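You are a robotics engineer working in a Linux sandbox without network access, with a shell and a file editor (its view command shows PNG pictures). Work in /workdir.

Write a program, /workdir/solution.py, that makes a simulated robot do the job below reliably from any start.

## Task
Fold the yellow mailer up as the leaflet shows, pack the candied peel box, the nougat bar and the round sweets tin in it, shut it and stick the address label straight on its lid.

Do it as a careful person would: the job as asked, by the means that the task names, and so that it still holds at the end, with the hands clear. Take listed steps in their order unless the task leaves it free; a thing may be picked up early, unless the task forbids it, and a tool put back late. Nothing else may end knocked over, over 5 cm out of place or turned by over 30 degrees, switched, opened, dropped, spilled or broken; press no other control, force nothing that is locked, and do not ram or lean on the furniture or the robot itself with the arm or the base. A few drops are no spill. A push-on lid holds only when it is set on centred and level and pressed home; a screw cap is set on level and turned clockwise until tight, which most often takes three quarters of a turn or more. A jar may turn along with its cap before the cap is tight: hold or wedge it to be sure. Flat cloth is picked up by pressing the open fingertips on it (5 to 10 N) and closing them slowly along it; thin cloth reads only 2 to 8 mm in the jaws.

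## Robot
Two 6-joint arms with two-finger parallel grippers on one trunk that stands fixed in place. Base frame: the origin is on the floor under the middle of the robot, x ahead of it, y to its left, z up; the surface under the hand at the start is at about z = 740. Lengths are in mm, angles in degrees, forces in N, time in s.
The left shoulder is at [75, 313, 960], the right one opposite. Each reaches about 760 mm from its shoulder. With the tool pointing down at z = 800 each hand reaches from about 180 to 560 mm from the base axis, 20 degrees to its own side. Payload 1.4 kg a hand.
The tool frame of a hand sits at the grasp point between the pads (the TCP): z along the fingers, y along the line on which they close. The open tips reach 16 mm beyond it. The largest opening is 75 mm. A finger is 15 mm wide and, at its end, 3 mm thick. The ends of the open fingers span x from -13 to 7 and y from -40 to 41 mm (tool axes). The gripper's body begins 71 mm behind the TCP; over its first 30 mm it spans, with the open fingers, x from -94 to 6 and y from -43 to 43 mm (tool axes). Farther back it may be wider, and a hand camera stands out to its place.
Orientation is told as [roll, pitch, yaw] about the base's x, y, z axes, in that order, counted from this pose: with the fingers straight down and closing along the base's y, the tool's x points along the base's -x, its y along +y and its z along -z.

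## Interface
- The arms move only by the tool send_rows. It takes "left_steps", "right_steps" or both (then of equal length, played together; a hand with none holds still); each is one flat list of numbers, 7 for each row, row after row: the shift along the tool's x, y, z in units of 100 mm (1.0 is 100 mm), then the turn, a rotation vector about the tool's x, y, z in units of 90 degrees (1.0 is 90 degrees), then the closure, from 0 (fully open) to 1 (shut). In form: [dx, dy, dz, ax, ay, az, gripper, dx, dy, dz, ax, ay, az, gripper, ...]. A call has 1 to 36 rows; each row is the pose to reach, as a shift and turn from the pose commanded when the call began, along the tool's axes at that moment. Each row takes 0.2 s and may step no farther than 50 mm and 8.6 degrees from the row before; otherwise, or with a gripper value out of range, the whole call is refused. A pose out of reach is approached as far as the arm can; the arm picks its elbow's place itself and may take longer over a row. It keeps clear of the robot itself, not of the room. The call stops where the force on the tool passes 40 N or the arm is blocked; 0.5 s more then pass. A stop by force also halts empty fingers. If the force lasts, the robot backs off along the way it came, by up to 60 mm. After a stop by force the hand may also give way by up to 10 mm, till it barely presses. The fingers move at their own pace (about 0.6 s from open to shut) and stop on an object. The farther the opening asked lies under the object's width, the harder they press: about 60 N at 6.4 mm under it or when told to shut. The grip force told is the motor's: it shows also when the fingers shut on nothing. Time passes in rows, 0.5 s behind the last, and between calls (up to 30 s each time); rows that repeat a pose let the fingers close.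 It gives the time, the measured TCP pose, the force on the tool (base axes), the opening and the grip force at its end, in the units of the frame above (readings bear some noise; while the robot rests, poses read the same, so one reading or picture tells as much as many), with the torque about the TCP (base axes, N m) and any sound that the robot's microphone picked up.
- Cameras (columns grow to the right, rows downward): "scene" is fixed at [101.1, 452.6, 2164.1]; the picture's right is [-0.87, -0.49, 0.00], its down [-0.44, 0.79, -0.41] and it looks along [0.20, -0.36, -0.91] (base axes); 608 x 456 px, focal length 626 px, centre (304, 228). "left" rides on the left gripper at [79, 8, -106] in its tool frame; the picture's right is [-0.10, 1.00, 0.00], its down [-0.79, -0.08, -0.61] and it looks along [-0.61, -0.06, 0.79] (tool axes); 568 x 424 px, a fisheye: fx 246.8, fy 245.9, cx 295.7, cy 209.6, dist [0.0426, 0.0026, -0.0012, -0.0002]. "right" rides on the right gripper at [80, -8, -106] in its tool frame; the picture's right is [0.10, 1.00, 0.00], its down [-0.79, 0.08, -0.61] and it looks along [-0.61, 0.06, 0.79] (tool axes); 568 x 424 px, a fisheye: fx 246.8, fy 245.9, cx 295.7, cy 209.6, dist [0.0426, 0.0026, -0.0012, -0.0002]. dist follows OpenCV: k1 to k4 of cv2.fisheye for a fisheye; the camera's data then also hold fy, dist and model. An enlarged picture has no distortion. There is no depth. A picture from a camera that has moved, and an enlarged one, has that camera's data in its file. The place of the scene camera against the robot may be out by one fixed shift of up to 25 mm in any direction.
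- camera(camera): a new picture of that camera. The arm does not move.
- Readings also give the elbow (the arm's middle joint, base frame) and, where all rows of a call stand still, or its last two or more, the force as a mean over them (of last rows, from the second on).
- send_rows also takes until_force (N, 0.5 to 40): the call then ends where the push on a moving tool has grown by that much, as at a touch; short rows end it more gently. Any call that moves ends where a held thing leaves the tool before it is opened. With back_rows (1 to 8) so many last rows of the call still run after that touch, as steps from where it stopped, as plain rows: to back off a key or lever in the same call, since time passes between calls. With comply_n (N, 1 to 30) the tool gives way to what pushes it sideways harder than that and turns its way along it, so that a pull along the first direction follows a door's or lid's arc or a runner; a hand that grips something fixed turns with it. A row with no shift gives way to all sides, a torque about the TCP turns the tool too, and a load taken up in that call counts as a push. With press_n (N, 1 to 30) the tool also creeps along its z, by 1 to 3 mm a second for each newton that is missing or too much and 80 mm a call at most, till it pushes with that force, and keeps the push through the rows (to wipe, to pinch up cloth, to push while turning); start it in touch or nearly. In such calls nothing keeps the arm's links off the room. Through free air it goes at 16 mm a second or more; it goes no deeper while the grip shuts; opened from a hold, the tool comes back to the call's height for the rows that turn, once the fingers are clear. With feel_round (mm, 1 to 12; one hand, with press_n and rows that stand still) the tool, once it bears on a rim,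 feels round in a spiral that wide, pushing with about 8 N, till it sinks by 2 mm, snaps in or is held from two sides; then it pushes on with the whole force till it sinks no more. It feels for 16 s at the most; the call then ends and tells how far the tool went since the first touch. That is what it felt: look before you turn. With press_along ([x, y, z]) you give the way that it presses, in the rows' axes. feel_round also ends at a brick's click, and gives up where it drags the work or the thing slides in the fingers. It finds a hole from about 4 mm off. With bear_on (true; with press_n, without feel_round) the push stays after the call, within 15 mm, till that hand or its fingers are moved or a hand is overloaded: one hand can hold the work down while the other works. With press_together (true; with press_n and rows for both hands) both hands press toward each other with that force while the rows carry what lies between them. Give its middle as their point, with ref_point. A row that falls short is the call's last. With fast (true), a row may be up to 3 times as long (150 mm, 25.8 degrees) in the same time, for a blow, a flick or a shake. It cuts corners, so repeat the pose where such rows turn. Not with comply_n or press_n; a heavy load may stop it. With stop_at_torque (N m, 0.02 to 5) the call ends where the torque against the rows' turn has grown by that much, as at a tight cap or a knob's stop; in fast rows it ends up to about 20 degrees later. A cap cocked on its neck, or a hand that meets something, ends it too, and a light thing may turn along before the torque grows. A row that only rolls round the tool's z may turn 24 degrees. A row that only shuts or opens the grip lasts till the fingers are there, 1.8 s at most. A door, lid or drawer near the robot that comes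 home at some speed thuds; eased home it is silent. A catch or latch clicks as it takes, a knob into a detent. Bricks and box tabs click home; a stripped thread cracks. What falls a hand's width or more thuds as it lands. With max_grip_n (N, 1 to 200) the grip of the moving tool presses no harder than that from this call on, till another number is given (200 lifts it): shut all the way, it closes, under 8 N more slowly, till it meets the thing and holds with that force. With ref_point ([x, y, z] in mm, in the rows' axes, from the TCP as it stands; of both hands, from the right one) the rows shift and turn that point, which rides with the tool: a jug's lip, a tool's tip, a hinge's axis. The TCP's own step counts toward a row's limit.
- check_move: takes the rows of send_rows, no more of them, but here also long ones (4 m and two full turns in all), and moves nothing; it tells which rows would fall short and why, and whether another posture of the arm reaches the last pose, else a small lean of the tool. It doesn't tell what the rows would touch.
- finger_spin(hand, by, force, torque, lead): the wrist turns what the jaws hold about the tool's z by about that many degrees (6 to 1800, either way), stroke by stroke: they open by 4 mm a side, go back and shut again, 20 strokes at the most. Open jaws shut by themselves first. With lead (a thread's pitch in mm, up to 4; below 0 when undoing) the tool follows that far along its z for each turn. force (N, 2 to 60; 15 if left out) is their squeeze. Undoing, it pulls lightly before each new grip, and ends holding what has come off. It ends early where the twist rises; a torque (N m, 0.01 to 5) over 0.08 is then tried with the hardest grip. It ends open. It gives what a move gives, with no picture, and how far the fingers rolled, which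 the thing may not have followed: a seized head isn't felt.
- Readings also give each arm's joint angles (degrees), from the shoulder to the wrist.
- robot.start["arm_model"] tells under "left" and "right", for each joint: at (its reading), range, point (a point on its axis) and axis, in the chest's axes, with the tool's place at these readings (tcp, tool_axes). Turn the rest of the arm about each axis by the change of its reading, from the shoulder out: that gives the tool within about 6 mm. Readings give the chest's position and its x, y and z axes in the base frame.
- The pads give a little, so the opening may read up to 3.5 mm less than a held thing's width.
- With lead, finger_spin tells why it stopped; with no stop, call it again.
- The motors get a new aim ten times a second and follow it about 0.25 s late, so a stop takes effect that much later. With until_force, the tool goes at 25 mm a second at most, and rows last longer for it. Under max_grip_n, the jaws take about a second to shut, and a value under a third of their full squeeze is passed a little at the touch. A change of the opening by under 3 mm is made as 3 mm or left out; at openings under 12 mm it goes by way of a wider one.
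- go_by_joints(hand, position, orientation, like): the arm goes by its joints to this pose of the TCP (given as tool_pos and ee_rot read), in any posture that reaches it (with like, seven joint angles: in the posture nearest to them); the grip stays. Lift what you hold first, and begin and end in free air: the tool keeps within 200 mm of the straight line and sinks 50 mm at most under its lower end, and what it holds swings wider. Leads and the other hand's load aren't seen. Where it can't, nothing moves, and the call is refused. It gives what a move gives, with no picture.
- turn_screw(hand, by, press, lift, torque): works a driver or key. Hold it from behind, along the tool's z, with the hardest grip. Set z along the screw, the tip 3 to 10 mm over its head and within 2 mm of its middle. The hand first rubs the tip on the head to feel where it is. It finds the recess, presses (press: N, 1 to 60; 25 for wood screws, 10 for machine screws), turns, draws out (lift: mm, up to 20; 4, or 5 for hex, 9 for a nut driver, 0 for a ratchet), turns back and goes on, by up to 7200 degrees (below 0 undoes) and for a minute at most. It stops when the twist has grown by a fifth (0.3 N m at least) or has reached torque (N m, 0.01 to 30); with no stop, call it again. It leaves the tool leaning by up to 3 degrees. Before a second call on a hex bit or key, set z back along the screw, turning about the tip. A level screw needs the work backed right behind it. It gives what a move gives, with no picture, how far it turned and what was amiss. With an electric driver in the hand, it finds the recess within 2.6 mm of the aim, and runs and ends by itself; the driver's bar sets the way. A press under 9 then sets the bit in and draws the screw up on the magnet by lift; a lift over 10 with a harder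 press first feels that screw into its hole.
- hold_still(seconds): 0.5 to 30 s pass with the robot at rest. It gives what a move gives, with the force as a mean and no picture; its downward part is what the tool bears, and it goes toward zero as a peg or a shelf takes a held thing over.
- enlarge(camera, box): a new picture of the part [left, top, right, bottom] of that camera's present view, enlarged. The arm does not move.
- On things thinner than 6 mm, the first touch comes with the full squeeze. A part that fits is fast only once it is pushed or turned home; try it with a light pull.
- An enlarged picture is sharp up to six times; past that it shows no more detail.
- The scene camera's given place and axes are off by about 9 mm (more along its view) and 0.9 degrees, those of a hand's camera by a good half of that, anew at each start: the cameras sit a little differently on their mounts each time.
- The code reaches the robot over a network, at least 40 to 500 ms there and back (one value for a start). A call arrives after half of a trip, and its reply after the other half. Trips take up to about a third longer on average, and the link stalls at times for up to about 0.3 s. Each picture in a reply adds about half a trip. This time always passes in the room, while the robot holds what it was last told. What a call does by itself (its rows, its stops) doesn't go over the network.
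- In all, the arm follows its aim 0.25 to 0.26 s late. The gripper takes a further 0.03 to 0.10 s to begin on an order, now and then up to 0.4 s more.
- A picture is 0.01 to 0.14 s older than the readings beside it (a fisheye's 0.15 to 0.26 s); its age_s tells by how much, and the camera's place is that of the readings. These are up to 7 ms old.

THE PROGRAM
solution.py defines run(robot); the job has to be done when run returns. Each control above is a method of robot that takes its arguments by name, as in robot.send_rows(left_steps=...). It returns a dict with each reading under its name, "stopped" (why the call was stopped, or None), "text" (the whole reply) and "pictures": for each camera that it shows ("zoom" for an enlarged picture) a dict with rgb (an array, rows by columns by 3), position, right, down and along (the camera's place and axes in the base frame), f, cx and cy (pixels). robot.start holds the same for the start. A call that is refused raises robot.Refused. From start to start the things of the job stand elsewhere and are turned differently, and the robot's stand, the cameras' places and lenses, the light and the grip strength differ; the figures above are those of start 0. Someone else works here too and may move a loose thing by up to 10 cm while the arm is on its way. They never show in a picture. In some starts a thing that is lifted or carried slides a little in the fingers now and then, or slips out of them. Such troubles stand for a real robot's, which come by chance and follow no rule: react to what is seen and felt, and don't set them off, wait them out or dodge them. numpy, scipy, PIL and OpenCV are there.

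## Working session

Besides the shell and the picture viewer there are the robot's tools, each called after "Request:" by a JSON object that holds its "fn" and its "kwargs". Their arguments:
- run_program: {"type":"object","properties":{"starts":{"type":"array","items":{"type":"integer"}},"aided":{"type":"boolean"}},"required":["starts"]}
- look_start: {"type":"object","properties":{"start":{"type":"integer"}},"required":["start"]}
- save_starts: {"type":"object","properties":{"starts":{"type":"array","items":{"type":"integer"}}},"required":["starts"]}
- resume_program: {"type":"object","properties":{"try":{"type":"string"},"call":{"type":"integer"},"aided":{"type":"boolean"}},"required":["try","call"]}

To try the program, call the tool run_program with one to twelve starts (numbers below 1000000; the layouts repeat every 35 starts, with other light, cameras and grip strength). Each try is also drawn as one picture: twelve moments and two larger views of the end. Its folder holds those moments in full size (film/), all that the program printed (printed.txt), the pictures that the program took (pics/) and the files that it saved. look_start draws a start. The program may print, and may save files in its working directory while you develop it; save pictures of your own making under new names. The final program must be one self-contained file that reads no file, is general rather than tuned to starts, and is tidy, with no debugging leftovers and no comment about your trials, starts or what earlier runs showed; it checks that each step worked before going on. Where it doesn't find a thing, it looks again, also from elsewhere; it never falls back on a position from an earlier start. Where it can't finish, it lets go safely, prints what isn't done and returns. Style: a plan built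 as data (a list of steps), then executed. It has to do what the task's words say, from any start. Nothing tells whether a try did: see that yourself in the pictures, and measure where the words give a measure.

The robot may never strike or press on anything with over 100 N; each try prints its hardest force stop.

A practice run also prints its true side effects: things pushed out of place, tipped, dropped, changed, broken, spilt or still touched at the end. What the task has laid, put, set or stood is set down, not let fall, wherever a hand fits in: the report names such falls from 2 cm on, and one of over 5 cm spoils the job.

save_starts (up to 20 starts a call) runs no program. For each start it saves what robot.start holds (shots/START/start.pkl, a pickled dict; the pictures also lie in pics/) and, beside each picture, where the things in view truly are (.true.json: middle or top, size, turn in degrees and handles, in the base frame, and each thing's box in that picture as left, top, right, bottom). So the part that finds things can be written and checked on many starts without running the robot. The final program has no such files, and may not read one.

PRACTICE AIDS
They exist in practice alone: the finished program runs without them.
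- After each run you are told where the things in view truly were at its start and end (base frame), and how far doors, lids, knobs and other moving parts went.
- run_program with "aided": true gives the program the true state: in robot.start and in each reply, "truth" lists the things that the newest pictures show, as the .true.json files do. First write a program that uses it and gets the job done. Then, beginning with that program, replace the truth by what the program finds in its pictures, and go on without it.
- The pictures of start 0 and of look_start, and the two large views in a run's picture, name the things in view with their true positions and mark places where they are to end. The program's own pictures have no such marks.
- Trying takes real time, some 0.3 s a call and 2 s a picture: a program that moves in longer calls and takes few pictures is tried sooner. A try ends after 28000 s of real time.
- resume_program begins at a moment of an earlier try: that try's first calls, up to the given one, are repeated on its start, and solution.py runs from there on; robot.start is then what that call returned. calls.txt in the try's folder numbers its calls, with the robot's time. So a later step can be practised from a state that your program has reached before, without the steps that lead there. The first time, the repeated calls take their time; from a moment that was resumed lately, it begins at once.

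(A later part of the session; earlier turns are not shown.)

```bash
cd /workdir && cat dev/fold.py dev/steps.py
```

```text
from mailer import *
from harness import note, log, note_thing, note_sight, save

HAND = {1: 'right', -1: 'left'}
UP = np.array([0, 0, 1.])


def see(rig, **guesses):
    """Look at the mailer. For each crease that has moved, give the angle that it should have, and how far off that may be."""
    state = rig.mailer.state
    angles = {name: state.get(name, 0) if angle is None else angle for name, (angle, _) in guesses.items()}
    for lost in (False, True, True):
        state.update(angles)
        if lost:
            locate(rig, 115, {})
        before = rig.mailer.pose
        share = locate(rig, 20, {name: span for name, (_, span) in guesses.items()})
        rig.box = rig.mailer.pose
        note_sight(rig, guesses, share)
        if share > 0.3 and distance(before, rig.box)[0] < 24:
            return state
    raise Trouble('the mailer is not to be seen')


def placed(rig, ways):
    """Waypoints given in the mailer's frame, in the base frame."""
    ways = [w if isinstance(w, Way) else Way(w) for w in ways]
    return [w._replace(pose=rig.box @ w.pose, force=rig.box[:3, :3] @ np.array(w.force, float)) for w in ways]


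def go(rig, side, ways, speed=70, settle=0, **options):
    rig.move(speed, settle, options, **{HAND[side]: placed(rig, ways)})


def raised(T, height):
    return rigid(p=[0, 0, height]) @ T


def moved(T, u=0., v=0., z=0.):
    return rigid(p=[u, v, z]) @ T


def travel(rig, side, poses, gap):
    rig.reach(220, 45, {'max_grip_n': 40}, **{HAND[side]: [Way(P, gap=gap) for P in rig.route(HAND[side], *(rig.box @ T for T in poses))]})


def fly(rig, side, pose, gap, height=60, within=1.5, out=0, via=()):
    """Go through free air to a pose in the mailer's frame, coming in from `height` above it and `out` to the side."""
    travel(rig, side, [*via, moved(pose, side * out, 0, height)], gap)
    rig.reach(110, within, **{HAND[side]: rig.box @ pose})


def leave(rig, side, height=70, out=30):
    arm = rig.arm[HAND[side]]
    rig.move(120, **{arm.hand: [arm.goal, rigid(p=rig.box[:3, 0] * side * out + UP * height) @ arm.goal]})


def park(rig, *sides):
    rig.move(250, **{HAND[side]: rig.route(HAND[side], park_pose(HAND[side])) for side in sides})


def room(rig, side, poses):
    return min(rig.arm[HAND[side]].margin(rig.box @ T) for T in poses)


def hold_base(rig, side, force=22):
    """Press the base on the table with both fingertips."""
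    arm = rig.arm[HAND[side]]
    arm.point = np.array([6, 0, 16.])
    at = lambda z: hand_pose([side * 50, 4, z], [side, 0, 0], side * 35, -7, arm.point)
    fly(rig, side, at(22), 30, 70, 2.5, 0, [moved(at(22), side * 130, -15, 90)])
    go(rig, side, [at(1), Way(at(1), -force * UP)], 30)


def let_go_base(rig, side):
    T = inv(rig.box) @ rig.arm[HAND[side]].goal
    go(rig, side, [T, moved(T, 0, 0, 15), moved(T, side * 40, -5, 90), moved(T, side * 170, -15, 110)], 120)


def hold_flap(rig, side, v=0, force=24):
    """Press the flat side wall on the table, clear of all that the front and back walls sweep."""
    rig.arm[HAND[side]].point = TIP
    at = lambda z: aim([side * 155, v, z], side, 28)
    fly(rig, side, at(28), 0, within=2.5)
    go(rig, side, [at(3), Way(at(3), -force * UP)], 30)


def slide(rig, path, at, push):
    """Slide the mailer through these poses between the shut fingers of both hands. `at(side, off, z)` is a hand's pose `off` the
    mailer and `z` higher, and `push(side)` its push."""
    both = lambda ways: {hand: placed(rig, ways(side)) for side, hand in HAND.items()}
    for arm in rig.arm.values():
        arm.point = TIP
    rig.reach(220, 45, **{hand: [Way(P, gap=0) for P in rig.route(hand, rig.box @ at(side, 9, 90))] for side, hand in HAND.items()})
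    rig.reach(110, 2.5, **both(lambda side: [at(side, 7, 18)]))
    rig.move(28, 1, **both(lambda side: [at(side, 7, 0), Way(at(side, 7, 0), push(side) * UP), Way(at(side, 0, 0), push(side))]))
    note(rig, 'pressed')
    paths = {}
    for side, hand in HAND.items():
        poses = [T @ at(side, 0, 0) for T in (rig.box, between(rig.box, path[0], 0.2), *path)]
        ahead = np.diff([T[:3, 3] for T in poses], axis=0)
        paths[hand] = [Way(T, (T @ inv(at(side, 0, 0)))[:3, :3] @ push(side) + (0.3 - 0.6 * push(side)[2]) * d / max(np.linalg.norm(d), 2))
                       for T, d in zip(poses[1:], ahead)]
    rig.move(45, 2, **paths)
    rig.box = rig.mailer.pose = path[-1]
    for _ in range(2):
        note(rig, 'lag')
        if max(np.linalg.norm(arm.lag[:2]) for arm in rig.arm.values()) > 7:
            rig.move(45, 3, **{h: Way(a.goal, a.force + np.clip(np.linalg.solve(a.softness, a.lag * [1, 1, 0]), -3, 3) * [1, 1, 0]) for h, a in rig.arm.items()})
    note(rig, 'slid')
    rig.move(90, **both(lambda side: [at(side, 5, 1), at(side, 12, 40), at(side, 12, 100)]))
    park(rig, 1, -1)


def slide_blank(rig, target, far):
    """Slide the flat blank by two of its inner corners, so that no part of it gets farther from the robot than `far`."""
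    path = [between(rig.box, target, t) for t in (0.25, 0.5, 0.75, 1)]
    path = [moved(T, min(far - apply(T, BLANK)[:, 0].max(), 0)) for T in path]
    corner = lambda way: lambda side, off, z: hand_pose([side * (143.5 + off), way * side * (57.5 + off), z], [side, 0, 0])
    way = max((1, -1), key=lambda way: min(12, *(rig.arm[HAND[side]].margin(T @ corner(way)(side, 9, z)) for side in HAND for z in (0, 90)
                                                 for T in (rig.box, target))) - way * untwist(inv(rig.box) @ target)[5] / 100)
    slide(rig, path, corner(way), lambda side: np.array([-side * 3, -way * side * 1.5, -4]))


def peel(rig, mirrors, pivot, out, straight, squeeze, weight, top):
    """Raise a flat flap: one fingertip holds the card at the crease, the other finger's pad takes the flap's edge along. The places are
    given for the mailer's right half, and `mirrors` tells which halves will do. The hand does it that can lean farthest."""
    def pose(mirror, lean, z=CARD):
        way, edge = np.array([mirror * out[0], out[1], 0.]), np.array([mirror * straight[0], straight[1], 0.])
        inner = np.array([0, -(OPEN / 2 + 1.2) * np.sign(np.cross(-UP, edge) @ way), 16])
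        return hand_pose([mirror * pivot[0], pivot[1], z], edge, *(-lean * way[:2]), inner), inner, way
    spare = {(lean, s, m): room(rig, s, [pose(m, -2)[0], pose(m, lean)[0]])
             for s in HAND for m in mirrors if s == m or len(mirrors) == 1 for lean in range(20, top + 1, 5)}
    top, side, mirror = max(spare, key=lambda how: how[0] + 100 * min(spare[how] - 7, 0) + spare[how] / 100 + 6 * how[1] * how[2])
    arm, at = rig.arm[HAND[side]], lambda lean, z=CARD: pose(mirror, lean, z)[0]
    _, inner, way = pose(mirror, 0)
    push = -weight * UP - 2 * way
    arm.point = inner * [1, 0.4, 1]
    travel(rig, side, [moved(at(5, 90), *-35 * way), moved(at(0, 45), *-20 * way)], OPEN)
    rig.reach(90, 1, **{arm.hand: rig.box @ at(-2, 22)})
    go(rig, side, [Way(at(-2), -2 * UP), Way(at(-2), -0.7 * weight * UP)], 30, 1)
    note(rig, 'down', [arm.hand])
    go(rig, side, [Way(at(-2), push, 0)], 30, 4, max_grip_n=squeeze)
    arm.point = inner
    note(rig, 'shut', [arm.hand])
    top = top if arm.width > 58 else 10
    go(rig, side, [Way(at(lean), push) for lean in np.linspace(0, top, 6)], 45, 2 if top > 45 else 25)
    held = arm.width > 58
    note(rig, f'top {top}', [arm.hand])
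    go(rig, side, [Way(at(top), push, OPEN)], 40, 2)
    go(rig, side, [at(top, 5), at(top - 3, 30), at(max(top - 15, 20), 80)], 120)
    park(rig, side)
    return held


def polar(angle, r):
    return r * np.cos(np.radians(angle)), r * np.sin(np.radians(angle))


def back_wall_pose(side, angle):
    """The shut fingers behind the lid: at first under its far corner, and once it is upright with their tips on its face."""
    along = np.interp(angle, [15, 50, 90, 130, 145], [178, 164, 146, 118, 102])
    behind = np.interp(angle, [15, 50, 90, 130], [40, 31, 7, 6])
    (a, b), (c, d) = polar(angle, along), polar(angle - 90, behind)
    return aim([side * np.interp(angle, [15, 35], [50, 38]), 54 + a + c + np.interp(angle, [15, 75], [17, 0]), b + d + 1.4], side,
               np.interp(angle, [15, 35, 100, 160], [42, 50, 50, 35]), np.interp(angle, [30, 75], [-30, 0]), np.interp(angle, [110, 160], [0, 50]))


def fold_back_wall(rig, side, top=147):
    arm = rig.arm[HAND[side]]
    arm.point = TIP
    at = lambda u, z: aim([side * u, 251, z], side, 40, -30)
    way = lambda a: Way(back_wall_pose(side, a), (0, *polar(a + 90, 1.5)))
    fly(rig, side, at(86, 9), 0, 110, 2.5)
    go(rig, side, [at(60, 8)], 50); note(rig, 'under', [arm.hand])
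    go(rig, side, [way(a) for a in (20, 28, 35, 50, 60, 70, 80, 90, 100, 110, 120, 130, 138, top)], 80, 2); note(rig, 'top')
    rig.wait(25); note(rig, 'dwelt')
    back = [back_wall_pose(side, a) for a in (138, 125, 110, 95)]
    go(rig, side, back + [aim([side * 60, 85, 150], side, 50), aim([side * 175, 100, 170], side, 50)], 110); note(rig, 'off')


def front_wall_way(side, angle):
    """The outer finger's pad on the front wall's edge, and from upright on its tip on the wall's face."""
    v, z = np.array([np.interp(angle, [8, 20, 40, 60, 90, 120, 150, 170], row) for row in
                     ([-126, -122, -110, -90, -57, -27, -5, 2], [2.5, 13, 35, 51, 56, 52, 32, 12])])
    gap = np.interp(angle, [110, 150], [36, 14])
    return Way(hand_pose([-side * 35, v, z], [side, 0, 0], side * 28, np.interp(angle, [0, 90], [-18, -12]), [6, side * gap / 2, 16]), gap=gap)


def fold_front_wall(rig, side, start, top=145):
    arm = rig.arm[HAND[side]]
    arm.point = np.array([6, side * 18, 16.])
    first = front_wall_way(side, start)
    fly(rig, side, rigid(p=[0, -14, 0]) @ raised(first.pose, max(6 - apply(first.pose, arm.point)[2], 0)), first.gap, 70, 2)
    note(rig, 'beside', [arm.hand])
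    go(rig, side, [front_wall_way(side, a)._replace(force=(0, *polar(90 - a, 2.5)) if a > 45 else (0, 2, 1.5)) for a in (start, 40, 60, 90, 120, top) if a >= start], 50, 2); note(rig, 'top')
    rig.wait(25); note(rig, 'dwelt')
    go(rig, side, [front_wall_way(side, a) for a in (120, 90)] + [rigid(p=[0, -25, 30]) @ front_wall_way(side, 90).pose], 90); note(rig, 'off')
    leave(rig, side, 50, 60)


def push_away(rig, x):
    """Push the blank away from the robot by the raised ends of its side walls."""
    at = lambda side, v, z: hand_pose([side * 224, v, z], [side, 0, 0])
    far = x - rig.box[0, 3]
    for hand in HANDS:
        rig.arm[hand].point = TIP
    rig.reach(220, 45, **{hand: [Way(P, gap=0) for P in rig.route(hand, rig.box @ at(side, -64, 90))] for side, hand in HAND.items()})
    rig.reach(110, 1.5, **{hand: rig.box @ at(side, -64, 7) for side, hand in HAND.items()})
    rig.move(50, 2, **{hand: placed(rig, [at(side, far - 53, 7)]) for side, hand in HAND.items()})
    rig.move(120, **{hand: placed(rig, [at(side, far - 62, 12), at(side, far - 66, 110)]) for side, hand in HAND.items()})
    rig.mailer.state['x'] = x
    rig.box = rig.mailer.pose


def ear_pose(side, end, wall, angle, off=0.):
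    """The shut fingertips on the outer face of an ear that stands at this angle to its wall."""
    (c, s), (a, b) = polar(wall, 1), polar(angle, 1)
    up, inward, out = np.array([0, end * c, s]), np.array([0, -end * s, c]), np.array([side, 0, 0])
    height, radius = np.interp(angle, [100, 150], [26, 18]), np.interp(angle, [0, 50, 110, 150], [36, 33, 33, 35])
    tip = [side * 84.9, end * 54, 1.4] + height * up + radius * (a * out + b * inward) + (6.5 + off) * (b * out - a * inward)
    turn = np.interp(angle, [0, 30, 60, 90, 120, 150], [0, 0, -12, -25, -35, -42] if end > 0 else [-5, -9, -14, -18, -18, -18])
    return aim(tip, side, 50, turn)


def bend(rig, side, pose, axis, angles, force):
    """Sweep a flap round its crease. The push turns with the flap, and is made up for what the fingertip lags. Tells whether it got there."""
    arm, force = rig.arm[HAND[side]], np.array(force, float)
    for first, last in zip(angles, angles[1:]):
        part = np.linspace(first, last, 3)
        for _ in range(4):
            go(rig, side, [Way(pose(a), rot(axis, a) @ force) for a in part], 60, 2)
            lag = arm.lag
            note(rig, f'bend {last} F {force.round(1)}', [arm.hand])
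            if np.linalg.norm(lag) < 6:
                break
            force = np.clip(force + 0.8 * np.linalg.solve(arm.softness, lag) @ rig.box[:3, :3] @ rot(axis, last), -9, 9)
            part = part[-1:]
    return np.linalg.norm(lag) < 12


def fold_ear(rig, side, end, top=158):
    """Sweep an ear round with the shut fingers, far enough for it to stay square to its wall."""
    arm = rig.arm[HAND[side]]
    arm.point = TIP
    wall = rig.mailer.state['B' if end > 0 else 'F']
    at = lambda angle, off=0.: ear_pose(side, end, wall + np.interp(angle, [0, 60, 130], [3, 3, -7]), angle, off)
    fly(rig, side, rigid(p=[side * 35, 0, 22]) @ at(0, 14), 0, 60, 4)
    rig.reach(90, 2.5, **{arm.hand: rig.box @ at(0, 14)})
    swept = bend(rig, side, at, (0, 0, -side * end), (0, 40, 80, 120, top), (0, -2 * end, 0))
    rig.wait(2)
    go(rig, side, [at(a) for a in (140, 120, 100, 80)] + [aim([side * 125, end * 5, 50], side, 50, -15), aim([side * 175, 0, 85], side, 50, -5)], 110); note(rig, 'ear off', [arm.hand])
    return swept


def set_upright(rig, side):
    """Push the back and front walls upright again, after their ears have drawn them outward."""
    arm, state = rig.arm[HAND[side]], rig.mailer.state
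    arm.point = TIP
    back = lambda u, v: aim([side * u, v, 100], side, 50, np.interp(v, [62, 130], [4, -16]))
    front = lambda v: hand_pose([side * 55, v, 55], [side, 0, 0], side * 28, -14)
    far = 86 + 100 / np.tan(np.radians(state['B']))
    go(rig, side, [back(205, 40), back(190, far), back(160, far)], 140)
    go(rig, side, [back(66, far), Way(back(66, far - 20), (0, -1, 0)), Way(back(66, 57), (0, -1, 0))], 70, 3); note(rig, 'B upright', [arm.hand])
    go(rig, side, [back(66, 95), back(175, 100), back(205, 90), back(205, -20)], 120); note(rig, 'off', [arm.hand])
    far = -80 - 55 / np.tan(np.radians(state['F']))
    fly(rig, side, front(far), 0, 45, 6, 90)
    go(rig, side, [Way(front(far + 15), (0, 1, 0)), Way(front(-56), (0, 1, 0))], 70, 3); note(rig, 'F upright', [arm.hand])
    go(rig, side, [front(-85), moved(front(-90), side * 60, 0, 45), moved(front(-60), side * 160, 0, 45)], 120); note(rig, 'off', [arm.hand])


ROLL_PATH = [(247, 7, 20, 0), (235, 7, 20, 0), (225, 24, 28, 0), (201, 53, 40, 0), (169, 91, 45, 20), (122, 113, 48, 60), (85, 113, 48, 75), (62, 107, 48, 75),
             (46, 96, 42, 74), (39, 75, 30, 67), (44, 52, 15, 55), (56, 36, 5, 39), (70, 29, 0, 23)]


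def roll_way(side, u, z, lean, gap):
    return Way(hand_pose([side * u, -4, z], [0, -1, 0], side * lean, np.interp(u, [120, 220], [-30, -20]), [0, side * gap / 2, 16]), gap=gap)


def roll_side(rig, side):
    """Raise a side wall, roll its inner wall over the ears and pinch the tabs into their slots."""
    arm = rig.arm[HAND[side]]
    arm.point = TIP
    ways = [roll_way(side, *p) for p in ROLL_PATH]
    fly(rig, side, ways[0].pose, 0, 70, 1.5)
    steps = np.diff(np.array(ROLL_PATH)[:, :2], axis=0)
    ways = [way._replace(force=1.2 * np.array([side * d[0], 0, d[1]]) / np.linalg.norm(d)) for way, d in zip(ways[1:], steps)]
    for part in (ways[:5], ways[5:7], ways[7:9], ways[9:11], ways[11:]):
        go(rig, side, part, 60, 1); note(rig, 'roll', [arm.hand])




PALM = np.array([6, 0, -60.])


def wall_pose(side, z, lean=0.):
    """The jaws astride a side wall, with the edge of the palm at this height; `lean` swings the fingertips outward."""
    return hand_pose([side * 84.5, -41, z], [0, -1, 0], -side * lean, -27, PALM)


def press_wall(rig, side, force, gap=None, rows=0, lean=0., **options):
    go(rig, side, [Way(wall_pose(side, 77, lean), -force * UP, gap)], 30, rows, **options)
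    note(rig, f'press {force:.0f} {gap} {lean}', [HAND[side]])


def lock_wall(rig, side):
    """Press the rolled wall's top with the palm, while the inner fingertip sweeps its tabs over their slots; tells whether they clicked."""
    clicks, rig.arm[HAND[side]].point = rig.clicks, PALM
    go(rig, side, [Way(wall_pose(side, 88), gap=15), Way(wall_pose(side, 77), -3 * UP)], 30)
    for wanted, gap in ((31, 13), (33, 12), (34, 14), (34, 13)):
        press_wall(rig, side, 3, 0, 5, max_grip_n=8)
        press_wall(rig, side, 20)
        force = wanted - 2
        for lean in (0, 0, 2, 4, 6, 8, 5, 2, 6, 3):
            if rig.clicks == clicks:
                press_wall(rig, side, force, gap, 5, lean)
                force = np.clip(force + 0.6 * (wanted - np.linalg.norm(rig.reply[HAND[side] + '_force'])), wanted - 6, wanted + 3)
        if rig.clicks > clicks:
            press_wall(rig, side, force, gap, 25, 1)
        press_wall(rig, side, 3)
        if rig.clicks > clicks:
            return True
    return False


def drag(rig, side, target):
    """From astride a locked side wall: grip it and slide the box to this pose."""
    go(rig, side, [Way(wall_pose(side, 76), gap=0)], 30, 5, max_grip_n=20)
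    rig.box = rig.mailer.pose = target
    rig.reach(60, 3, **{HAND[side]: rig.box @ wall_pose(side, 76)})


def let_go_wall(rig, side):
    go(rig, side, [wall_pose(side, 77)], 30)
    go(rig, side, [Way(wall_pose(side, 78), gap=34)], 30, 2)
    go(rig, side, [wall_pose(side, 110), moved(wall_pose(side, 165), 0, -15)], 110)
from label import *

NAME = {1: 'r', -1: 'l'}


def calibrate_arms(rig):
    survey(rig)
    log('misfit', rig.debug['misfit'], len(rig.debug['tips']))
    rig.mailer = Mailer(rig.box)
    rig.split = colour_split(rig.zoom(apply(rig.box, BLANK), 14), rig.mailer)
    return True


def measure_room(rig):
    """The room for folding lies between the board and the label's feeder, and as far back as the flat mailer reaches now."""
    board, label = find(rig, BOARD, -1), find(rig, LABEL, 1)
    park(rig, 1, -1)
    rig.left = apply(board, np.c_[BOARD.patches[1][1], np.zeros(4)])[:, 1].min()
    rig.right = apply(label, [(u, v, 0) for u in FEEDER[:, 0] for v in FEEDER[:, 1]])[:, 1].max()
    rig.far = apply(rig.box, BLANK)[:, 0].max()
    log('room', rig.left, rig.right, rig.far)
    return True


def within(value, low, high):
    return np.clip(value, low, high) if low < high else (low + high) / 2


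def place_blank(rig, left, right, nearest):
    """Have the flat mailer lie square, with this much room to the left and right of its middle."""
    x, low, high = max(min(rig.far - 301, 344), nearest), rig.right + right, rig.left - left
    y = within(within(-10, rig.right + 305, rig.left - 280), low + 10, high - 10)
    for _ in range(4):
        state = see(rig)
        if -7 < state['x'] - x < 16 and low < state['y'] < high and abs(state['y'] - y) < 40 and abs(state['yaw'] + 90) < 6:
            return
        slide_blank(rig, flat_pose(x, y, -90), max(rig.far, x + 301))
    raise Trouble('the flat mailer does not slide to its place')


def raise_flap(rig, name, room, *how):
    place_blank(rig, *room)
    held = peel(rig, *how)
    if name == 'B':
        see(rig, B=(12, 8), base=(8, 9))
        return held
    return see(rig, **{name: (15, 16)})[name] > 6 and held


def raise_back_wall(rig):
    hold_flap(rig, 1)
    rig.mailer.state['base'] = 0
    see(rig, B=(10, 11))
    fold_back_wall(rig, -1)
    leave(rig, 1)
    park(rig, 1, -1)
    return see(rig, B=(75, 30), lid=(0, 10))['B'] > 70


def make_room(rig):
    push_away(rig, 400)
    park(rig, 1, -1)
    return see(rig, B=(None, 6), lid=(None, 4))['x'] > 385


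def raise_front_wall(rig):
    side = 1 if rig.box[1, 3] > 30 else -1
    hold_flap(rig, -side)
    fold_front_wall(rig, side, max(rig.mailer.state['F'] - 2, 8))
    leave(rig, -side)
    park(rig, 1, -1)
    return see(rig, F=(78, 30), B=(None, 10))['F'] > 70


def fold_first_ears(rig):
    hold_base(rig, 1)
    fold_ear(rig, -1, -1)
    fold_ear(rig, -1, 1)
    leave(rig, -1, 50, 90)
    see(rig, F=(72, 15), B=(62, 20), lfe=(88, 25), lbe=(85, 25))
    set_upright(rig, -1)
    see(rig, F=(84, 10), B=(80, 10))
    return True


def lock_first_side(rig):
    roll_side(rig, -1)
    if not lock_wall(rig, -1):
        raise Trouble('the tabs of a side wall did not click into the base')
    rig.mailer.state.update(lO=90, lT=90, lI=90, lfe=90, lbe=90, F=87, B=87)
    let_go_base(rig, 1)
    park(rig, 1)
    see(rig, B=(87, 3))
    drag(rig, -1, flat_pose(400, max(rig.right + 330, 10), -90))
    press_wall(rig, -1, 22, rows=3, lean=4)
    see(rig, B=(87, 3))
    return True


def fold_second_ears(rig):
    fold_ear(rig, 1, -1)
    fold_ear(rig, 1, 1)
    park(rig, 1)
    see(rig, B=(87, 4), rfe=(88, 25), rbe=(85, 25))
    return True


def lock_second_side(rig):
    roll_side(rig, 1)
    if not lock_wall(rig, 1):
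        raise Trouble('the tabs of a side wall did not click into the base')
    rig.mailer.state.update(rO=90, rT=90, rI=90, rfe=90, rbe=90, F=90, B=90)
    let_go_wall(rig, 1)
    park(rig, 1)
    drag(rig, -1, flat_pose(392, 15, -90))
    let_go_wall(rig, -1)
    park(rig, -1)
    see(rig, B=(90, 2), lid=(0, 5), lW=(0, 15), rW=(0, 15))
    return True


def fold_lid_flaps(rig):
    hold_lid(rig, -1)
    fold_tuck(rig, 1)
    fold_wing(rig, 1)
    hold_front(rig, 1)
    let_go_lid(rig, -1)
    fold_wing(rig, -1)
    let_go_front(rig, 1)
    park(rig, 1, -1)
    see(rig, lid=(0, 10), tuck=(89, 25), lW=(90, 25), rW=(90, 25))
    return True


def close_lid(rig):
    hold_wall_top(rig, 1)
    tip_lid(rig, -1)
    shut_lid(rig, -1)
    go(rig, 1, [wall_top_pose(1, 77), moved(wall_top_pose(1, 110), 40)])
    park(rig, 1, -1)
    rig.mailer.state.update(tuck=90, lW=90, rW=90)
    if see(rig, lid=(80, 35))['lid'] < 75:
        raise Trouble('the lid did not stay shut')
    return True


PLAN = [
    ('calibrate the arms on the flat mailer', calibrate_arms),
    ('find room for folding', measure_room),
    ('lift the left side flap', raise_flap, 'lI', (256, 246, 330), [-1], (168.5, 0), (1, 0), (0, -1), 8, 15, 45),
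    ('lift the right side flap', raise_flap, 'rI', (230, 281, 330), [1], (168.5, 0), (1, 0), (0, -1), 8, 15, 45),
    ('lift the front wall', raise_flap, 'F', (230, 246, 344), [1, -1], (45, -56), (0, -1), (1, 0), 11, 18, 55),
    ('lift the back wall', raise_flap, 'B', (260, 250, 322), [1, -1], (108, 52), (0, 1), (1, 0), 15, 23, 55),
    ('fold the back wall up', raise_back_wall),
    ('make room at the front wall', make_room),
    ('fold the front wall up', raise_front_wall),
    ('fold the left ears in', fold_first_ears),
    ('roll and lock the left side wall', lock_first_side),
    ('fold the right ears in', fold_second_ears),
    ('roll and lock the right side wall', lock_second_side),
    ('pack the round sweets tin', pack, SWEETS_TIN),
    ('pack the candied peel box', pack, PEEL_BOX),
    ('pack the nougat bar', pack, NOUGAT_BAR),
    ("fold the lid's wings and tuck flap in", fold_lid_flaps),
    ('shut the lid', close_lid),
    ('lay the address label on the lid', stick_label),
    ('press the label down', press_label),
]
```

```bash
cd /workdir && cat dev/ctl.py dev/harness.py
```

```text
from vis import *
import re
from harness import note_miss
from collections import namedtuple

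HANDS = ('left', 'right')
STIFFNESS = np.radians([80, 80, 80, 10, 10, 10.])      # N m a degree
FRICTION = np.array([0.3, 1.0, 0.65, 0.75, 0.6, 0.55])    # degrees by which each joint trails its order


OPEN = 75.
Way = namedtuple('Way', 'pose force gap', defaults=((0, 0, 0), None))     # where to be, how to push there, the jaws' opening


class Trouble(Exception):
    """A step that can't be carried on."""


def gravity(hand, q):
    """Torque (N m) that the arm's own weight puts on each joint."""
    P, A, T = arm_frames(hand, q)
    masses = [(1.4, (P[1] + P[2]) / 2, 1), (1.0, (P[2] + P[3]) / 2, 2), (0.4, (P[3] + P[4]) / 2, 3), (0.35, P[4], 4),
              (0.65, apply(T, [-35, 0, -95]), 5)]
    return np.array([sum(9.81e-3 * m * ((c - P[j])[0] * A[j, 1] - (c - P[j])[1] * A[j, 0]) for m, c, k in masses if k >= j)
                     for j in range(6)])


def between(A, B, t):
    d = untwist(inv(A) @ B)
    return A @ twist(d * t)


def distance(A, B):
    d = untwist(inv(A) @ B)
    return np.linalg.norm(d[:3]), np.linalg.norm(d[3:])


TIP = np.array([0, 0, 16.])
BULK = np.array([(87, 0, -117, 26), (-44, 0, -166, 55), (-44, 0, -110, 32), *[(x, y, -64, 10) for x in (-90, 0) for y in (-55, 55)]])   # balls round a hand
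DECK = np.array([(40, 0, 872), (120, 410, 22)])       # its middle and half its size


def hand_balls(gap):
    """Balls that stand for a hand with this opening, all but its fingertips."""
    edges = [(x, side * (gap + thick) / 2, z, thick / 2) for side in (-1, 1)
             for x, z, thick in ((2, -12, 8), (-31, -12, 8), (-1, -32, 15), (-52, -34, 15), (-5, -52, 25), (-45, -56, 25), (-85, -58, 25))]
    return np.vstack([BULK, edges])


def clearance(T, gap, frame, low, high):
    """How far a hand at this pose keeps from a block with these corners in that frame."""
    balls = hand_balls(gap)
    at = apply(inv(frame) @ T, balls[:, :3])
    return float(np.min(np.linalg.norm(np.maximum(np.maximum(low - at, at - high), 0), axis=1) - balls[:, 3]))


class Arm:
    """One arm: what it reads, where its tool truly is, and what it was last told."""

    def __init__(self, hand, reply):
        self.hand = hand
        self.offset, self.flex, self.play = np.zeros(6), np.array([0, .1, .1, .8, .8, 0]), 0.25
        self.mount = np.eye(4)
        self.heading = np.zeros(6)
        self.slack, self.q = 0., None
        self.read(reply)
        self.force, self.gap, self.point = np.zeros(3), OPEN, TIP
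        self.restart()

    def read(self, reply):
        self.reading = rigid(rpy2R(reply[self.hand + '_ee_rot']), reply[self.hand + '_tool_pos'])
        self.width = reply[self.hand + '_grip_width']
        q = np.delete(reply[self.hand + '_joint angles'], 2)
        fine = arm_joints(self.hand, self.reading)
        q = fine if fine is not None and np.abs(fine - q).max() < 0.3 else q
        if self.q is not None:
            self.slack = float(np.clip(self.slack + (q[0] - self.q[0]) / 0.25, -1, 1))
        self.q = q

    def restart(self):
        """After a call that was cut short, the motors aim at where the arm stands."""
        self.force, self.heading = np.zeros(3), np.zeros(6)
        self.told, self.goal = self.reading.copy(), self.pose
        self.ordered = self.aimed = self.q.copy()

    def error(self, q, slack):
        """True joint angles less the read ones, in free air."""
        return self.offset + self.flex * gravity(self.hand, q) - np.eye(6)[0] * self.play * slack

    def torque(self, q, force):
        """What each joint has to give (N m) for this push of the tool."""
        P, A, T = arm_frames(self.hand, q)
        return np.sum(np.cross(apply(T, self.point) - P, force) * A, 1) * 1e-3

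    @property
    def softness(self):
        """How far the tool gives to a push, in mm a newton."""
        levers = np.array([self.torque(self.q, way) for way in np.eye(3)])
        return np.radians(levers * (1 / STIFFNESS + self.flex)) @ levers.T * 1e3

    @property
    def lag(self):
        return apply(self.goal, self.point) - apply(self.pose, self.point)

    @property
    def pose(self):
        return arm_frames(self.hand, self.q + self.error(self.q, self.slack) - self.flex * self.torque(self.q, self.force))[2]

    @property
    def tip(self):
        return apply(self.pose, TIP)

    def margin(self, T):
        """What is left at a true pose to the nearest joint limit (degrees) or to the robot's deck (mm)."""
        q = arm_joints(self.hand, T)
        if q is None:
            return -99.
        parts = np.vstack([apply(T, BULK[:, :3]), arm_frames(self.hand, q)[0][3]])
        deck = np.linalg.norm(np.maximum(np.abs(parts - DECK[0]) - DECK[1], 0), axis=1) - np.r_[BULK[:, 3], 45]
        q = q - self.offset
        return float(min(*(np.minimum(q - LIMITS[:, 0], LIMITS[:, 1] - q) - [0, 0, 16, 0, 0, 0]), *deck))

    def orders(self, ways):
        """Poses to tell the motors, so that the tool passes these true poses and pushes with these forces."""
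        out, at, heading, slack = [], self.aimed if np.linalg.norm(self.force) > 5 else self.q, self.heading, self.slack
        for T, force, _ in ways:
            true = arm_joints(self.hand, T)
            if true is None:
                raise Trouble(f'the {self.hand} arm is too short for its path')
            q = true - self.error(true, slack)
            if abs(q[0] - at[0]) > 0.3:
                slack = np.sign(q[0] - at[0])
                q = true - self.error(true, slack)
            torque = self.torque(true, force)
            q = q + self.flex * torque
            moved = np.abs(q - at) > 0.12
            heading = np.where(moved, np.sign(q - at), heading)
            at = np.where(moved, q, at)
            order = np.clip(q + heading * FRICTION + torque / STIFFNESS, LIMITS[:, 0] + 4, LIMITS[:, 1] - 4)
            out.append(arm_frames(self.hand, order)[2])
        self.heading, self.aimed, self.ordered = heading, q, order
        return out


class Rig:
    """Both arms and the cameras."""

    def __init__(self, robot):
        self.robot, self.reply = robot, robot.start
        self.arm = {h: Arm(h, robot.start) for h in HANDS}
        self.scene = View(robot.start['pictures']['scene'])
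        self.clicks = 0

    def take(self, reply):
        self.reply = reply
        self.clicks += sum(line.count('click') for line in reply['text'].splitlines() if line.startswith('heard'))
        for arm in self.arm.values():
            arm.read(reply)

    def wait(self, seconds):
        self.take(self.robot.hold_still(seconds=seconds))

    def move(self, speed=150., settle=0, options=None, again=3, **paths):
        """Take the tools through waypoints (one, or a list): each a true pose, or a Way."""
        dense = {}
        for h, path in paths.items():
            arm = self.arm[h]
            ways = [Way(arm.goal, arm.force, arm.gap)]
            for way in path if isinstance(path, list) else [path]:
                way = way if isinstance(way, Way) else Way(way)
                ways.append(way._replace(force=np.array(way.force, float), gap=ways[-1].gap if way.gap is None else way.gap))
            if ways[1].gap > arm.width > arm.gap:
                ways[0] = ways[0]._replace(gap=arm.width)
            costs = [max(d / speed, a / min(speed / 3, 32), np.linalg.norm(p.force - q.force) / 20, abs(p.gap - q.gap) / 100) / 0.2
                     for p, q in zip(ways, ways[1:]) for d, a in [distance(p.pose, q.pose)]]
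            dense[h] = (ways, np.r_[0, np.cumsum(np.maximum(costs, 1e-6))])
        count = max(int(np.ceil(marks[-1] - 1e-3)) for _, marks in dense.values()) or 1
        rows = {}
        for h, (ways, marks) in dense.items():
            rows[h] = []
            for t in np.interp(np.linspace(0, marks[-1], count + 1)[1:], marks, np.arange(len(ways))):
                k = min(int(t), len(ways) - 2)
                p, q, t = ways[k], ways[k + 1], t - k
                gap = p.gap + t * (q.gap - p.gap)
                rows[h].append(Way(between(p.pose, q.pose, t), p.force + t * (q.force - p.force), q.gap if gap < 12 else gap))
        rest = self.play(rows, settle, options or {})
        if rest and again > 0:
            blocked = 'passed its limit' in self.why
            self.move(min(speed, 100) / 2 if blocked else speed, settle, options, again - (3 if blocked else 1), **rest)
        elif rest:
            raise Trouble('a hand met something in its way')

    def play(self, rows, settle, options):
        """Send the rows; where a stop on force cuts them short, tell which are left."""
        told = {h: self.arm[h].orders(ways) for h, ways in rows.items()}
        last, steps = {h: self.arm[h].told for h in rows}, []
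        for k in range(len(next(iter(rows.values())))):
            n = max(int(max(d / 48, a / 8.3)) + 1 for d, a in (distance(last[h], told[h][k]) for h in rows))
            steps += [{h: (between(last[h], told[h][k], (i + 1) / n), rows[h][k].gap, k) for h in rows} for i in range(n)]
            last = {h: told[h][k] for h in rows}
        steps += [steps[-1]] * settle
        for h, ways in rows.items():
            self.arm[h].goal, self.arm[h].force, self.arm[h].gap = ways[-1]
        for first in range(0, len(steps), 36):
            part = steps[first:first + 36]
            self.take(self.robot.send_rows(**options, **{
                h + '_steps': [float(x) for step in part for x in (*untwist(inv(self.arm[h].told) @ step[h][0]) / [100, 100, 100, 90, 90, 90],
                                                                   np.clip(1 - step[h][1] / OPEN, 0, 1))] for h in rows}))
            for h in rows:
                self.arm[h].told = part[-1][h][0]
            short = [h for h in HANDS if self.reply['stopped'] or f'{h} hand out of reach' in self.reply['text']]
            holding = {h: Way(a.goal, a.force) for h, a in self.arm.items() if h in short and h not in rows and a.force.any()}
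            for h in short:
                self.arm[h].restart()
            why = self.reply['stopped'] or ''
            row = re.search(r'row (\d+).*(passed its limit|left the tool)', why)
            if holding:
                self.move(30, again=0, **holding)
            self.why = why
            if short:
                return row and {h: rows[h][part[max(int(row[1]) - 2, 0)][h][2]:] for h in rows}

    def trim(self, hand, gain=1.):
        """In free air and at rest: learn what the motors were truly told from where the arm has got to."""
        arm = self.arm[hand]
        arm.told = arm_frames(hand, arm.ordered + gain * (arm.q - arm.aimed))[2]

    def reach(self, speed=150., within=1.5, options=None, **paths):
        """Move through free air, and correct till the fingertips are there."""
        self.move(speed, 2, options, **paths)
        paths = {h: self.arm[h].goal for h in paths}
        for _ in range(3):
            misses = {h: np.linalg.norm(self.arm[h].tip - apply(T, TIP)) for h, T in paths.items()}
            note_miss(self, misses)
            if max(misses.values()) > max(within, 25):
                raise Trouble('a hand met something in its way')
            for h in paths:
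                self.trim(h)
            paths = {h: T for h, T in paths.items() if misses[h] > within or distance(self.arm[h].pose, T)[1] > max(within, 1.5)}
            if not paths:
                return
            self.move(speed, 1, **paths)

    def route(self, hand, *poses):
        """Poses on the way through these ones, with the joints turning evenly between them."""
        joints = [arm_joints(hand, T) for T in (self.arm[hand].goal, *poses)]
        if any(q is None for q in joints):
            raise Trouble(f'the {hand} arm is too short for its path')
        return [arm_frames(hand, a + (b - a) * t)[2] for a, b in zip(joints, joints[1:]) for t in np.linspace(0, 1, 9)[1:]]

    def look(self, camera, box=None):
        """A new picture, with the camera where it truly is."""
        if box is None:
            view = View(self.robot.camera(camera=camera)['pictures'][camera])
        else:
            view = View(self.robot.enlarge(camera=camera, box=[int(x) for x in box])['pictures']['zoom'])
        if camera == 'scene':
            view.pose = self.scene.pose.copy()
        else:
            arm = self.arm[camera]
            view.pose = arm.pose @ arm.told_mount @ arm.mount
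        return view

    def zoom(self, points, margin=10):
        """The scene camera's picture of the part where these points lie."""
        px = self.scene.project(points)
        height, width = self.scene.rgb.shape[:2]
        low, high = np.clip(px.min(0) - margin, 0, [width - 40, height - 40]), np.clip(px.max(0) + margin, 40, [width, height])
        return self.look('scene', [*low, *high])


def tool_pose(tip, along, straight):
    """Tool pose with the fingertips' middle at `tip`, the fingers `along`, and their straight edge (the camera's side) toward `straight`."""
    z = np.asarray(along, float) / np.linalg.norm(along)
    x = np.asarray(straight, float) - z * (np.asarray(straight, float) @ z)
    x /= np.linalg.norm(x)
    return rigid(np.array([x, np.cross(z, x), z]).T, np.asarray(tip, float) - 16 * z)


def park_pose(hand):
    return tool_pose([230, -470 * SIDE[hand], 960], [0, 0, -1], [-1, 0, 0])


def survey_poses(arm, blank):
    """Poses from which a hand's camera sees the flat blank, with the joints well spread."""
    s, poses = SIDE[arm.hand], []
    out = blank[:3, 3] - [60, -300 * s, TABLE]
    out /= np.linalg.norm(out)
    across = np.cross([0, 0, s], out)
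    for ahead, aside, height, lean, tilt, spin in [(-70, -60, 150, 0, 0, -40), (-110, 10, 90, 35, -20, -10), (-20, -70, 80, 25, 30, 50),
                                                   (20, 0, 110, 10, 0, 0), (40, 60, 90, 40, 15, 30), (-40, 80, 100, 15, -25, -45),
                                                   (-60, 20, 70, 50, 20, -20), (-30, -30, 130, 0, -10, 80)]:
        R = rot(out, -s * tilt) @ rot(np.cross(out, [0, 0, 1]), lean) @ rot([0, 0, s], spin)
        T = tool_pose(blank[:3, 3] + ahead * out + aside * across + [0, 0, height], R @ [0, 0, -1], R @ -out)
        if arm.margin(T) > 8:
            poses.append(T)
    return poses


def calibrate(rig, blank, sights, tips):
    """Fit both arms' errors, the hand cameras' mounts and the blank's pose to what the cameras saw."""
    loads = [gravity(h, q) for h, q, _, _ in sights]
    usual = np.r_[np.zeros(6), [.1, .1, .8, .8], .25, np.zeros(6)]
    spread = np.r_[np.full(6, 2.), [.08, .15, .6, .6], .1, [4, 4, 10, .7, .7, .7]]

    def unpack(x):
        for h, part in zip(HANDS, x[3:].reshape(2, -1)):
            arm, p = rig.arm[h], usual + spread * part
            arm.offset, arm.flex, arm.play, arm.mount = p[:6], np.r_[0, p[6:10], 0], p[10], twist(p[11:])
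        return blank @ twist([x[0] * 20, x[1] * 20, 0, 0, 0, x[2] * 1.5])

    def misfits(x):
        T, out = unpack(x), []
        for (h, q, slack, camera), load in zip(sights, loads):
            arm = rig.arm[h]
            model = arm_frames(h, q + arm.offset + arm.flex * load - np.eye(6)[0] * arm.play * slack)[2]
            out.append(untwist(inv(model) @ T @ camera @ inv(arm.told_mount @ arm.mount)))
        return np.array(out)

    def errors(x):
        out = [np.ravel(misfits(x) / [1.2, 1.2, 1.2, .3, .3, .3]), x]
        for h, view, points, px in tips:
            arm = rig.arm[h]
            out.append(np.ravel(view.project(points, arm.told_mount @ arm.mount) - px) / 1.)
        return np.concatenate(out)

    x = least_squares(errors, np.zeros(3 + 2 * len(usual)), loss='soft_l1', f_scale=2., max_nfev=12).x
    return unpack(x), np.linalg.norm(misfits(x)[:, :3], axis=1)


def survey(rig):
    """Find the flat blank, and use it as a target to calibrate the arms and the cameras."""
    rig.reach(220, 30, **{h: park_pose(h) for h in HANDS})
    view = rig.look('scene')
    blank, score = find_blank(view)
    rig.scene.pose = fit_camera(view, blank, (8, 4, 2))[0]
    view = rig.zoom(apply(blank, np.c_[OUTLINE, 0 * OUTLINE[:, 0]]))
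    rig.scene.pose, misfit, seen = fit_camera(view, blank, (6, 3, 2))
    sights, tips = [], []
    for h in HANDS:
        arm, closeups = rig.arm[h], []
        for T in survey_poses(arm, blank):
            rig.move(220, 4, **{h: T})
            raw = View(rig.robot.camera(camera=h)['pictures'][h])
            arm.told_mount = inv(arm.reading) @ raw.told
            pose, misfit, seen = fit_camera(raw, blank, (40, 25, 12, 6, 3, 2))
            if seen.sum() > 70 and np.median(np.abs(misfit)) < 0.7:
                sights.append((h, arm.q.copy(), arm.slack, inv(blank) @ pose))
            if len(closeups) < 3:
                closeups.append(View(rig.robot.enlarge(camera=h, box=[206, 130, 386, 260])['pictures']['zoom']))
        close = closeups[0]
        close.pose, close.bright = arm.told_mount, np.max([c.bright for c in closeups], 0)
        found = fingertips(close, np.eye(4), arm.width)
        if found:
            tips.append((h, close, *found))
        rig.trim(h)
        rig.move(220, **{h: [between(arm.goal, park_pose(h), 0.4) + rigid(np.zeros((3, 3)), [0, 0, 40]) - np.diag([0, 0, 0, 1]), park_pose(h)]})
    placed, misfit = calibrate(rig, blank, sights, tips)
    rig.scene.pose = placed @ inv(blank) @ rig.scene.pose
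    for arm in rig.arm.values():
        arm.goal = arm.pose
    rig.box = placed
    rig.debug = dict(sights=sights, tips=[(h, a, b) for h, _, a, b in tips], misfit=misfit)


def hand_pose(tip, straight, u=0., v=0., point=TIP):
    """Tool pose with its `point` at `tip` and its body leaning by these angles toward +u and +v."""
    T = tool_pose(tip, [-np.tan(np.radians(u)), -np.tan(np.radians(v)), -1], straight)
    return T @ rigid(p=TIP - np.asarray(point))


def aim(tip, side, lean, azimuth=0., roll=0., point=TIP):
    """Tool pose with its `point` at `tip`, leaning toward that side (1: +u) and from there by `azimuth` toward +v; its camera is toward
    the robot, and `roll` turns the camera up."""
    R = rot([0, 0, side], azimuth) @ rot([0, side, 0], lean) @ rot([0, 0, -side], roll)
    return tool_pose(tip, R @ [0, 0, -1], R @ [0, -1, 0]) @ rigid(p=TIP - np.asarray(point))
"""Dev only: logs calls, saves the rig's state after each step so a try can be resumed."""
import pickle, os, glob, time, traceback, numpy as np
np.set_printoptions(suppress=True, linewidth=220, precision=1)
LOG = None; FINE = False
def log(*a):
    print(*a, file=LOG, flush=True)
SHORT = {'front wall':'F','back wall':'B','right front ear':'rfe','left front ear':'lfe','right back ear':'rbe','left back ear':'lbe','right outer wall':'rO','left outer wall':'lO',
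 'right wall top':'rT','left wall top':'lT','right inner wall':'rI','left inner wall':'lI','right lid wing':'rW','left lid wing':'lW'}
def angles(truth):
    out = []
    for t in truth or []:
        n = t['name'].replace('yellow mailer ', '')
        if 'now' in t and abs(t['now']) > 1.6: out.append(f"{SHORT.get(n, n)}={t['now']:.{int(abs(t['now'])<10 or FINE)}f}")
        if t['name'] == 'yellow mailer': out.append(f"box={t['centre'][0]:.0f},{t['centre'][1]:.0f},{t['yaw']:.0f},t{t['tilt']}")
    return ' '.join(sorted(out))
class Spy:
    def __init__(s, robot, n=0):
        s._r, s.n, s.start, s.Refused, s.truth, s.t = robot, n, robot.start, robot.Refused, robot.start.get('truth'), 0
    def __getattr__(s, name):
        f = getattr(s._r, name)
        def call(**kw):
            s.n += 1
            r = f(**kw)
            s.truth = r.get('truth', s.truth); s.t = r.get('time_s', s.t)
            extra = [l for l in r['text'].split('\n') if not l.startswith(('time_s', 'left_', 'right_', 'chest', 'left joints', 'right joints', 'taken')) and 'times; it has' not in l and not l.startswith(('stops so far', 'stopped in row'))]
            if extra or r['stopped']: log(f'   !{s.n} {name}', r['stopped'], extra)
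            return r
        return call
def start(robot, Rig, state=None):
    global LOG
    LOG = open('log.txt', 'w')
    if state:
        run, n = state
        rig = pickle.load(open(glob.glob(f'/workdir/runs/{run}*/state_{n}.pkl')[0], 'rb'))
        rig.robot = Spy(robot, n); rig.__dict__.setdefault('clicks', 0)
        for a in rig.arm.values(): a.__dict__.setdefault('point', np.array([0, 0, 16.])); a.__dict__.setdefault('gap', 75 * (1 - a.__dict__.get('grip', 0)))
    else:
        rig = Rig(Spy(robot))
    return rig
def save(rig, name=''):
    spy = rig.robot; rig.robot = None; reply = rig.reply
    rig.reply = {k: v for k, v in reply.items() if k not in ('pictures', 'truth')}
    rig.view = rig.votes = None
    pickle.dump(rig, open(f'state_{spy.n}.pkl', 'wb')); rig.robot = spy
    log(f'== {name} call {spy.n} t={spy.t}', angles(spy.truth))
def note(rig, name='', hands=('left', 'right')):
    B = np.linalg.inv(rig.box); s = ''
    for h in hands:
        a = rig.arm[h]; p = B @ a.pose; g = B @ a.goal; tip = (p[:3, :3] @ a.point + p[:3, 3]).round(); lean = np.degrees(np.arctan2(-p[:2, 2], -p[2, 2]))
        V = lambda x: ','.join(f'{k:.0f}' for k in x)
        s += f" {h[0]}:({V(tip)}) e({V(tip - (g[:3, 3] + g[:3, :3] @ a.point))}) L({V(lean)}) w{a.width:.1f} f{np.linalg.norm(rig.reply[h + '_force']):.0f}"
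    log(f'{rig.robot.n} {name}{s} |', angles(rig.robot.truth), true_thing(rig, rig.watch) if getattr(rig, 'watch', None) else '')
DATA = []
def record(rig):
    r = rig.reply
    DATA.append({h: dict(told=a.told.copy(), q=a.q.copy(), F=r.get(h + '_mean force', r[h + '_force']), M=r[h + '_wrist_torque']) for h, a in rig.arm.items()})
    pickle.dump(DATA, open('data.pkl', 'wb'))
def snap(rig, name, half=200, centre=(0, 40, 40), hands=()):
    import cv2
    from kin import apply
    c = np.array(centre); 
    v = rig.zoom(apply(rig.box, [c + [a * half, b * half * .8, 0] for a in (-1, 1) for b in (-1, 1)]), 0)
    ims = [v.rgb] + [cv2.resize(rig.look(h).rgb, (611, 456)) for h in hands]
    im = np.ascontiguousarray(np.hstack(ims)[:, :, ::-1]); cv2.putText(im, f'{rig.robot.n} {name}', (5, 18), 0, .6, (255, 255, 255), 2)
    cv2.imwrite(f'snap_{rig.robot.n:04d}.png', im)
    note(rig, name)
def overlay(rig, name='', hands=()):
    import cv2
    v, m = rig.view, rig.mailer
    im = np.ascontiguousarray(v.rgb[:, :, ::-1]).copy()
    for c in m.corners(m.state, v.pose[:3, 3]): cv2.polylines(im, [np.round(v.project(c) * 16).astype(np.int32)], True, (255, 60, 0), 1, cv2.LINE_AA, 4)
    im = np.hstack([cv2.resize(im, (608, 456))] + [cv2.resize(rig.look(h).rgb[:, :, ::-1], (611, 456)) for h in hands])
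    cv2.putText(im, f'{rig.robot.n} {name}', (5, 18), 0, .6, (255, 255, 255), 2)
    cv2.imwrite(f'snap_{rig.robot.n:04d}.png', im)
def seen(rig, name='', pic=True, hands=(), **spans):
    from mailer import locate
    t = time.process_time(); q = locate(rig, **spans); s = rig.mailer.state
    log(f'{rig.robot.n} SEE {name} {q} {time.process_time()-t:.1f}s', ' '.join(f'{k}={s[k]:.1f}' for k in ['x', 'y', 'yaw', *spans]), '|', angles(rig.robot.truth))
    if pic: overlay(rig, name, hands)
def attach(rig):
    from mailer import Mailer, colour_split
    from kin import apply
    rig.mailer = Mailer(rig.box)
    rig.split = colour_split(rig.zoom(np.vstack(rig.mailer.corners(rig.mailer.state)), 14), rig.mailer); log('split', rig.split)

def note_sight(rig, spans, share):
    s = rig.mailer.state
    log(f'{rig.robot.n} SEE {share:.2f}', ' '.join(f'{k}={s[k]:.0f}' for k in ['x', 'y', 'yaw', *spans]), '|', angles(rig.robot.truth))
    v = rig.view; pickle.dump((dict(rgb=v.rgb, pose=v.pose, f=v.f, centre=v.centre, dist=v.dist), dict(s), spans, rig.split, rig.robot.truth), open(f'see_{rig.robot.n:04d}.pkl', 'wb'))
def true_thing(rig, name):
    return ' '.join(f"{t['centre'][0]:.0f},{t['centre'][1]:.0f},{t['foot_top_z'][0]:.0f}-{t['foot_top_z'][1]:.0f},y{t['yaw']:.0f},t{t['tilt']}" for t in rig.robot.truth or [] if t['name'].endswith(name) and 'foot_top_z' in t)
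def note_thing(rig, what, thing, pose, likeness):
    rig.watch = thing.name
    log(f'{rig.robot.n} THING {what} {thing.name[-6:]} {likeness:.2f}', ','.join(f'{x:.0f}' for x in (*pose[:3, 3], np.degrees(np.arctan2(pose[1, 0], pose[0, 0])))), '|', true_thing(rig, thing.name))
def execute(robot, Rig, PLAN, state=None, stop=99, tries=2, before=None):
    rig = start(robot, Rig, state); rig.__dict__.setdefault('done', 0)
    try:
        if before: before(rig)
        for k in range(rig.done, min(len(PLAN), stop)):
            what, step, *args = PLAN[k]
            for n in range(tries):
                if step(rig, *args): break
                log('FAILED', k, what)
            else:
                print('gave up', k, what); return
            rig.done = k + 1; rig.watch = None; save(rig, f'{k} {what}')
        print('all done')
    except Exception as e:
        log('FAILED', rig.done, traceback.format_exc()); print('stopped', rig.done, repr(e)[:100])
    return rig
def find_state(robot, prefix):
    """The saved state of that run which belongs to the moment where this resumed try begins."""
    import re
    best = (9, None)
    for f in glob.glob(f'/workdir/runs/{prefix}*/log.txt'):
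        for n, t in re.findall(r'^== .*call (\d+) t=([\d.]+)', open(f).read(), re.M):
            if abs(float(t) - robot.start['time_s']) < 8:
                old = pickle.load(open(f.replace('log.txt', f'state_{n}.pkl'), 'rb'))
                d = sum(np.abs(np.array(old.reply[h + '_joint angles']) - robot.start[h + '_joint angles']).sum() for h in ('left', 'right')) + abs(float(t) - robot.start['time_s'])
                best = min(best, (d, (f.split('/')[-2], int(n))))
    return best[1]
def note_miss(rig, misses):
    if LOG and max(misses.values()) > 13: log(f'   miss {rig.robot.n}', {h: rig.arm[h].lag.round() for h in misses})
```

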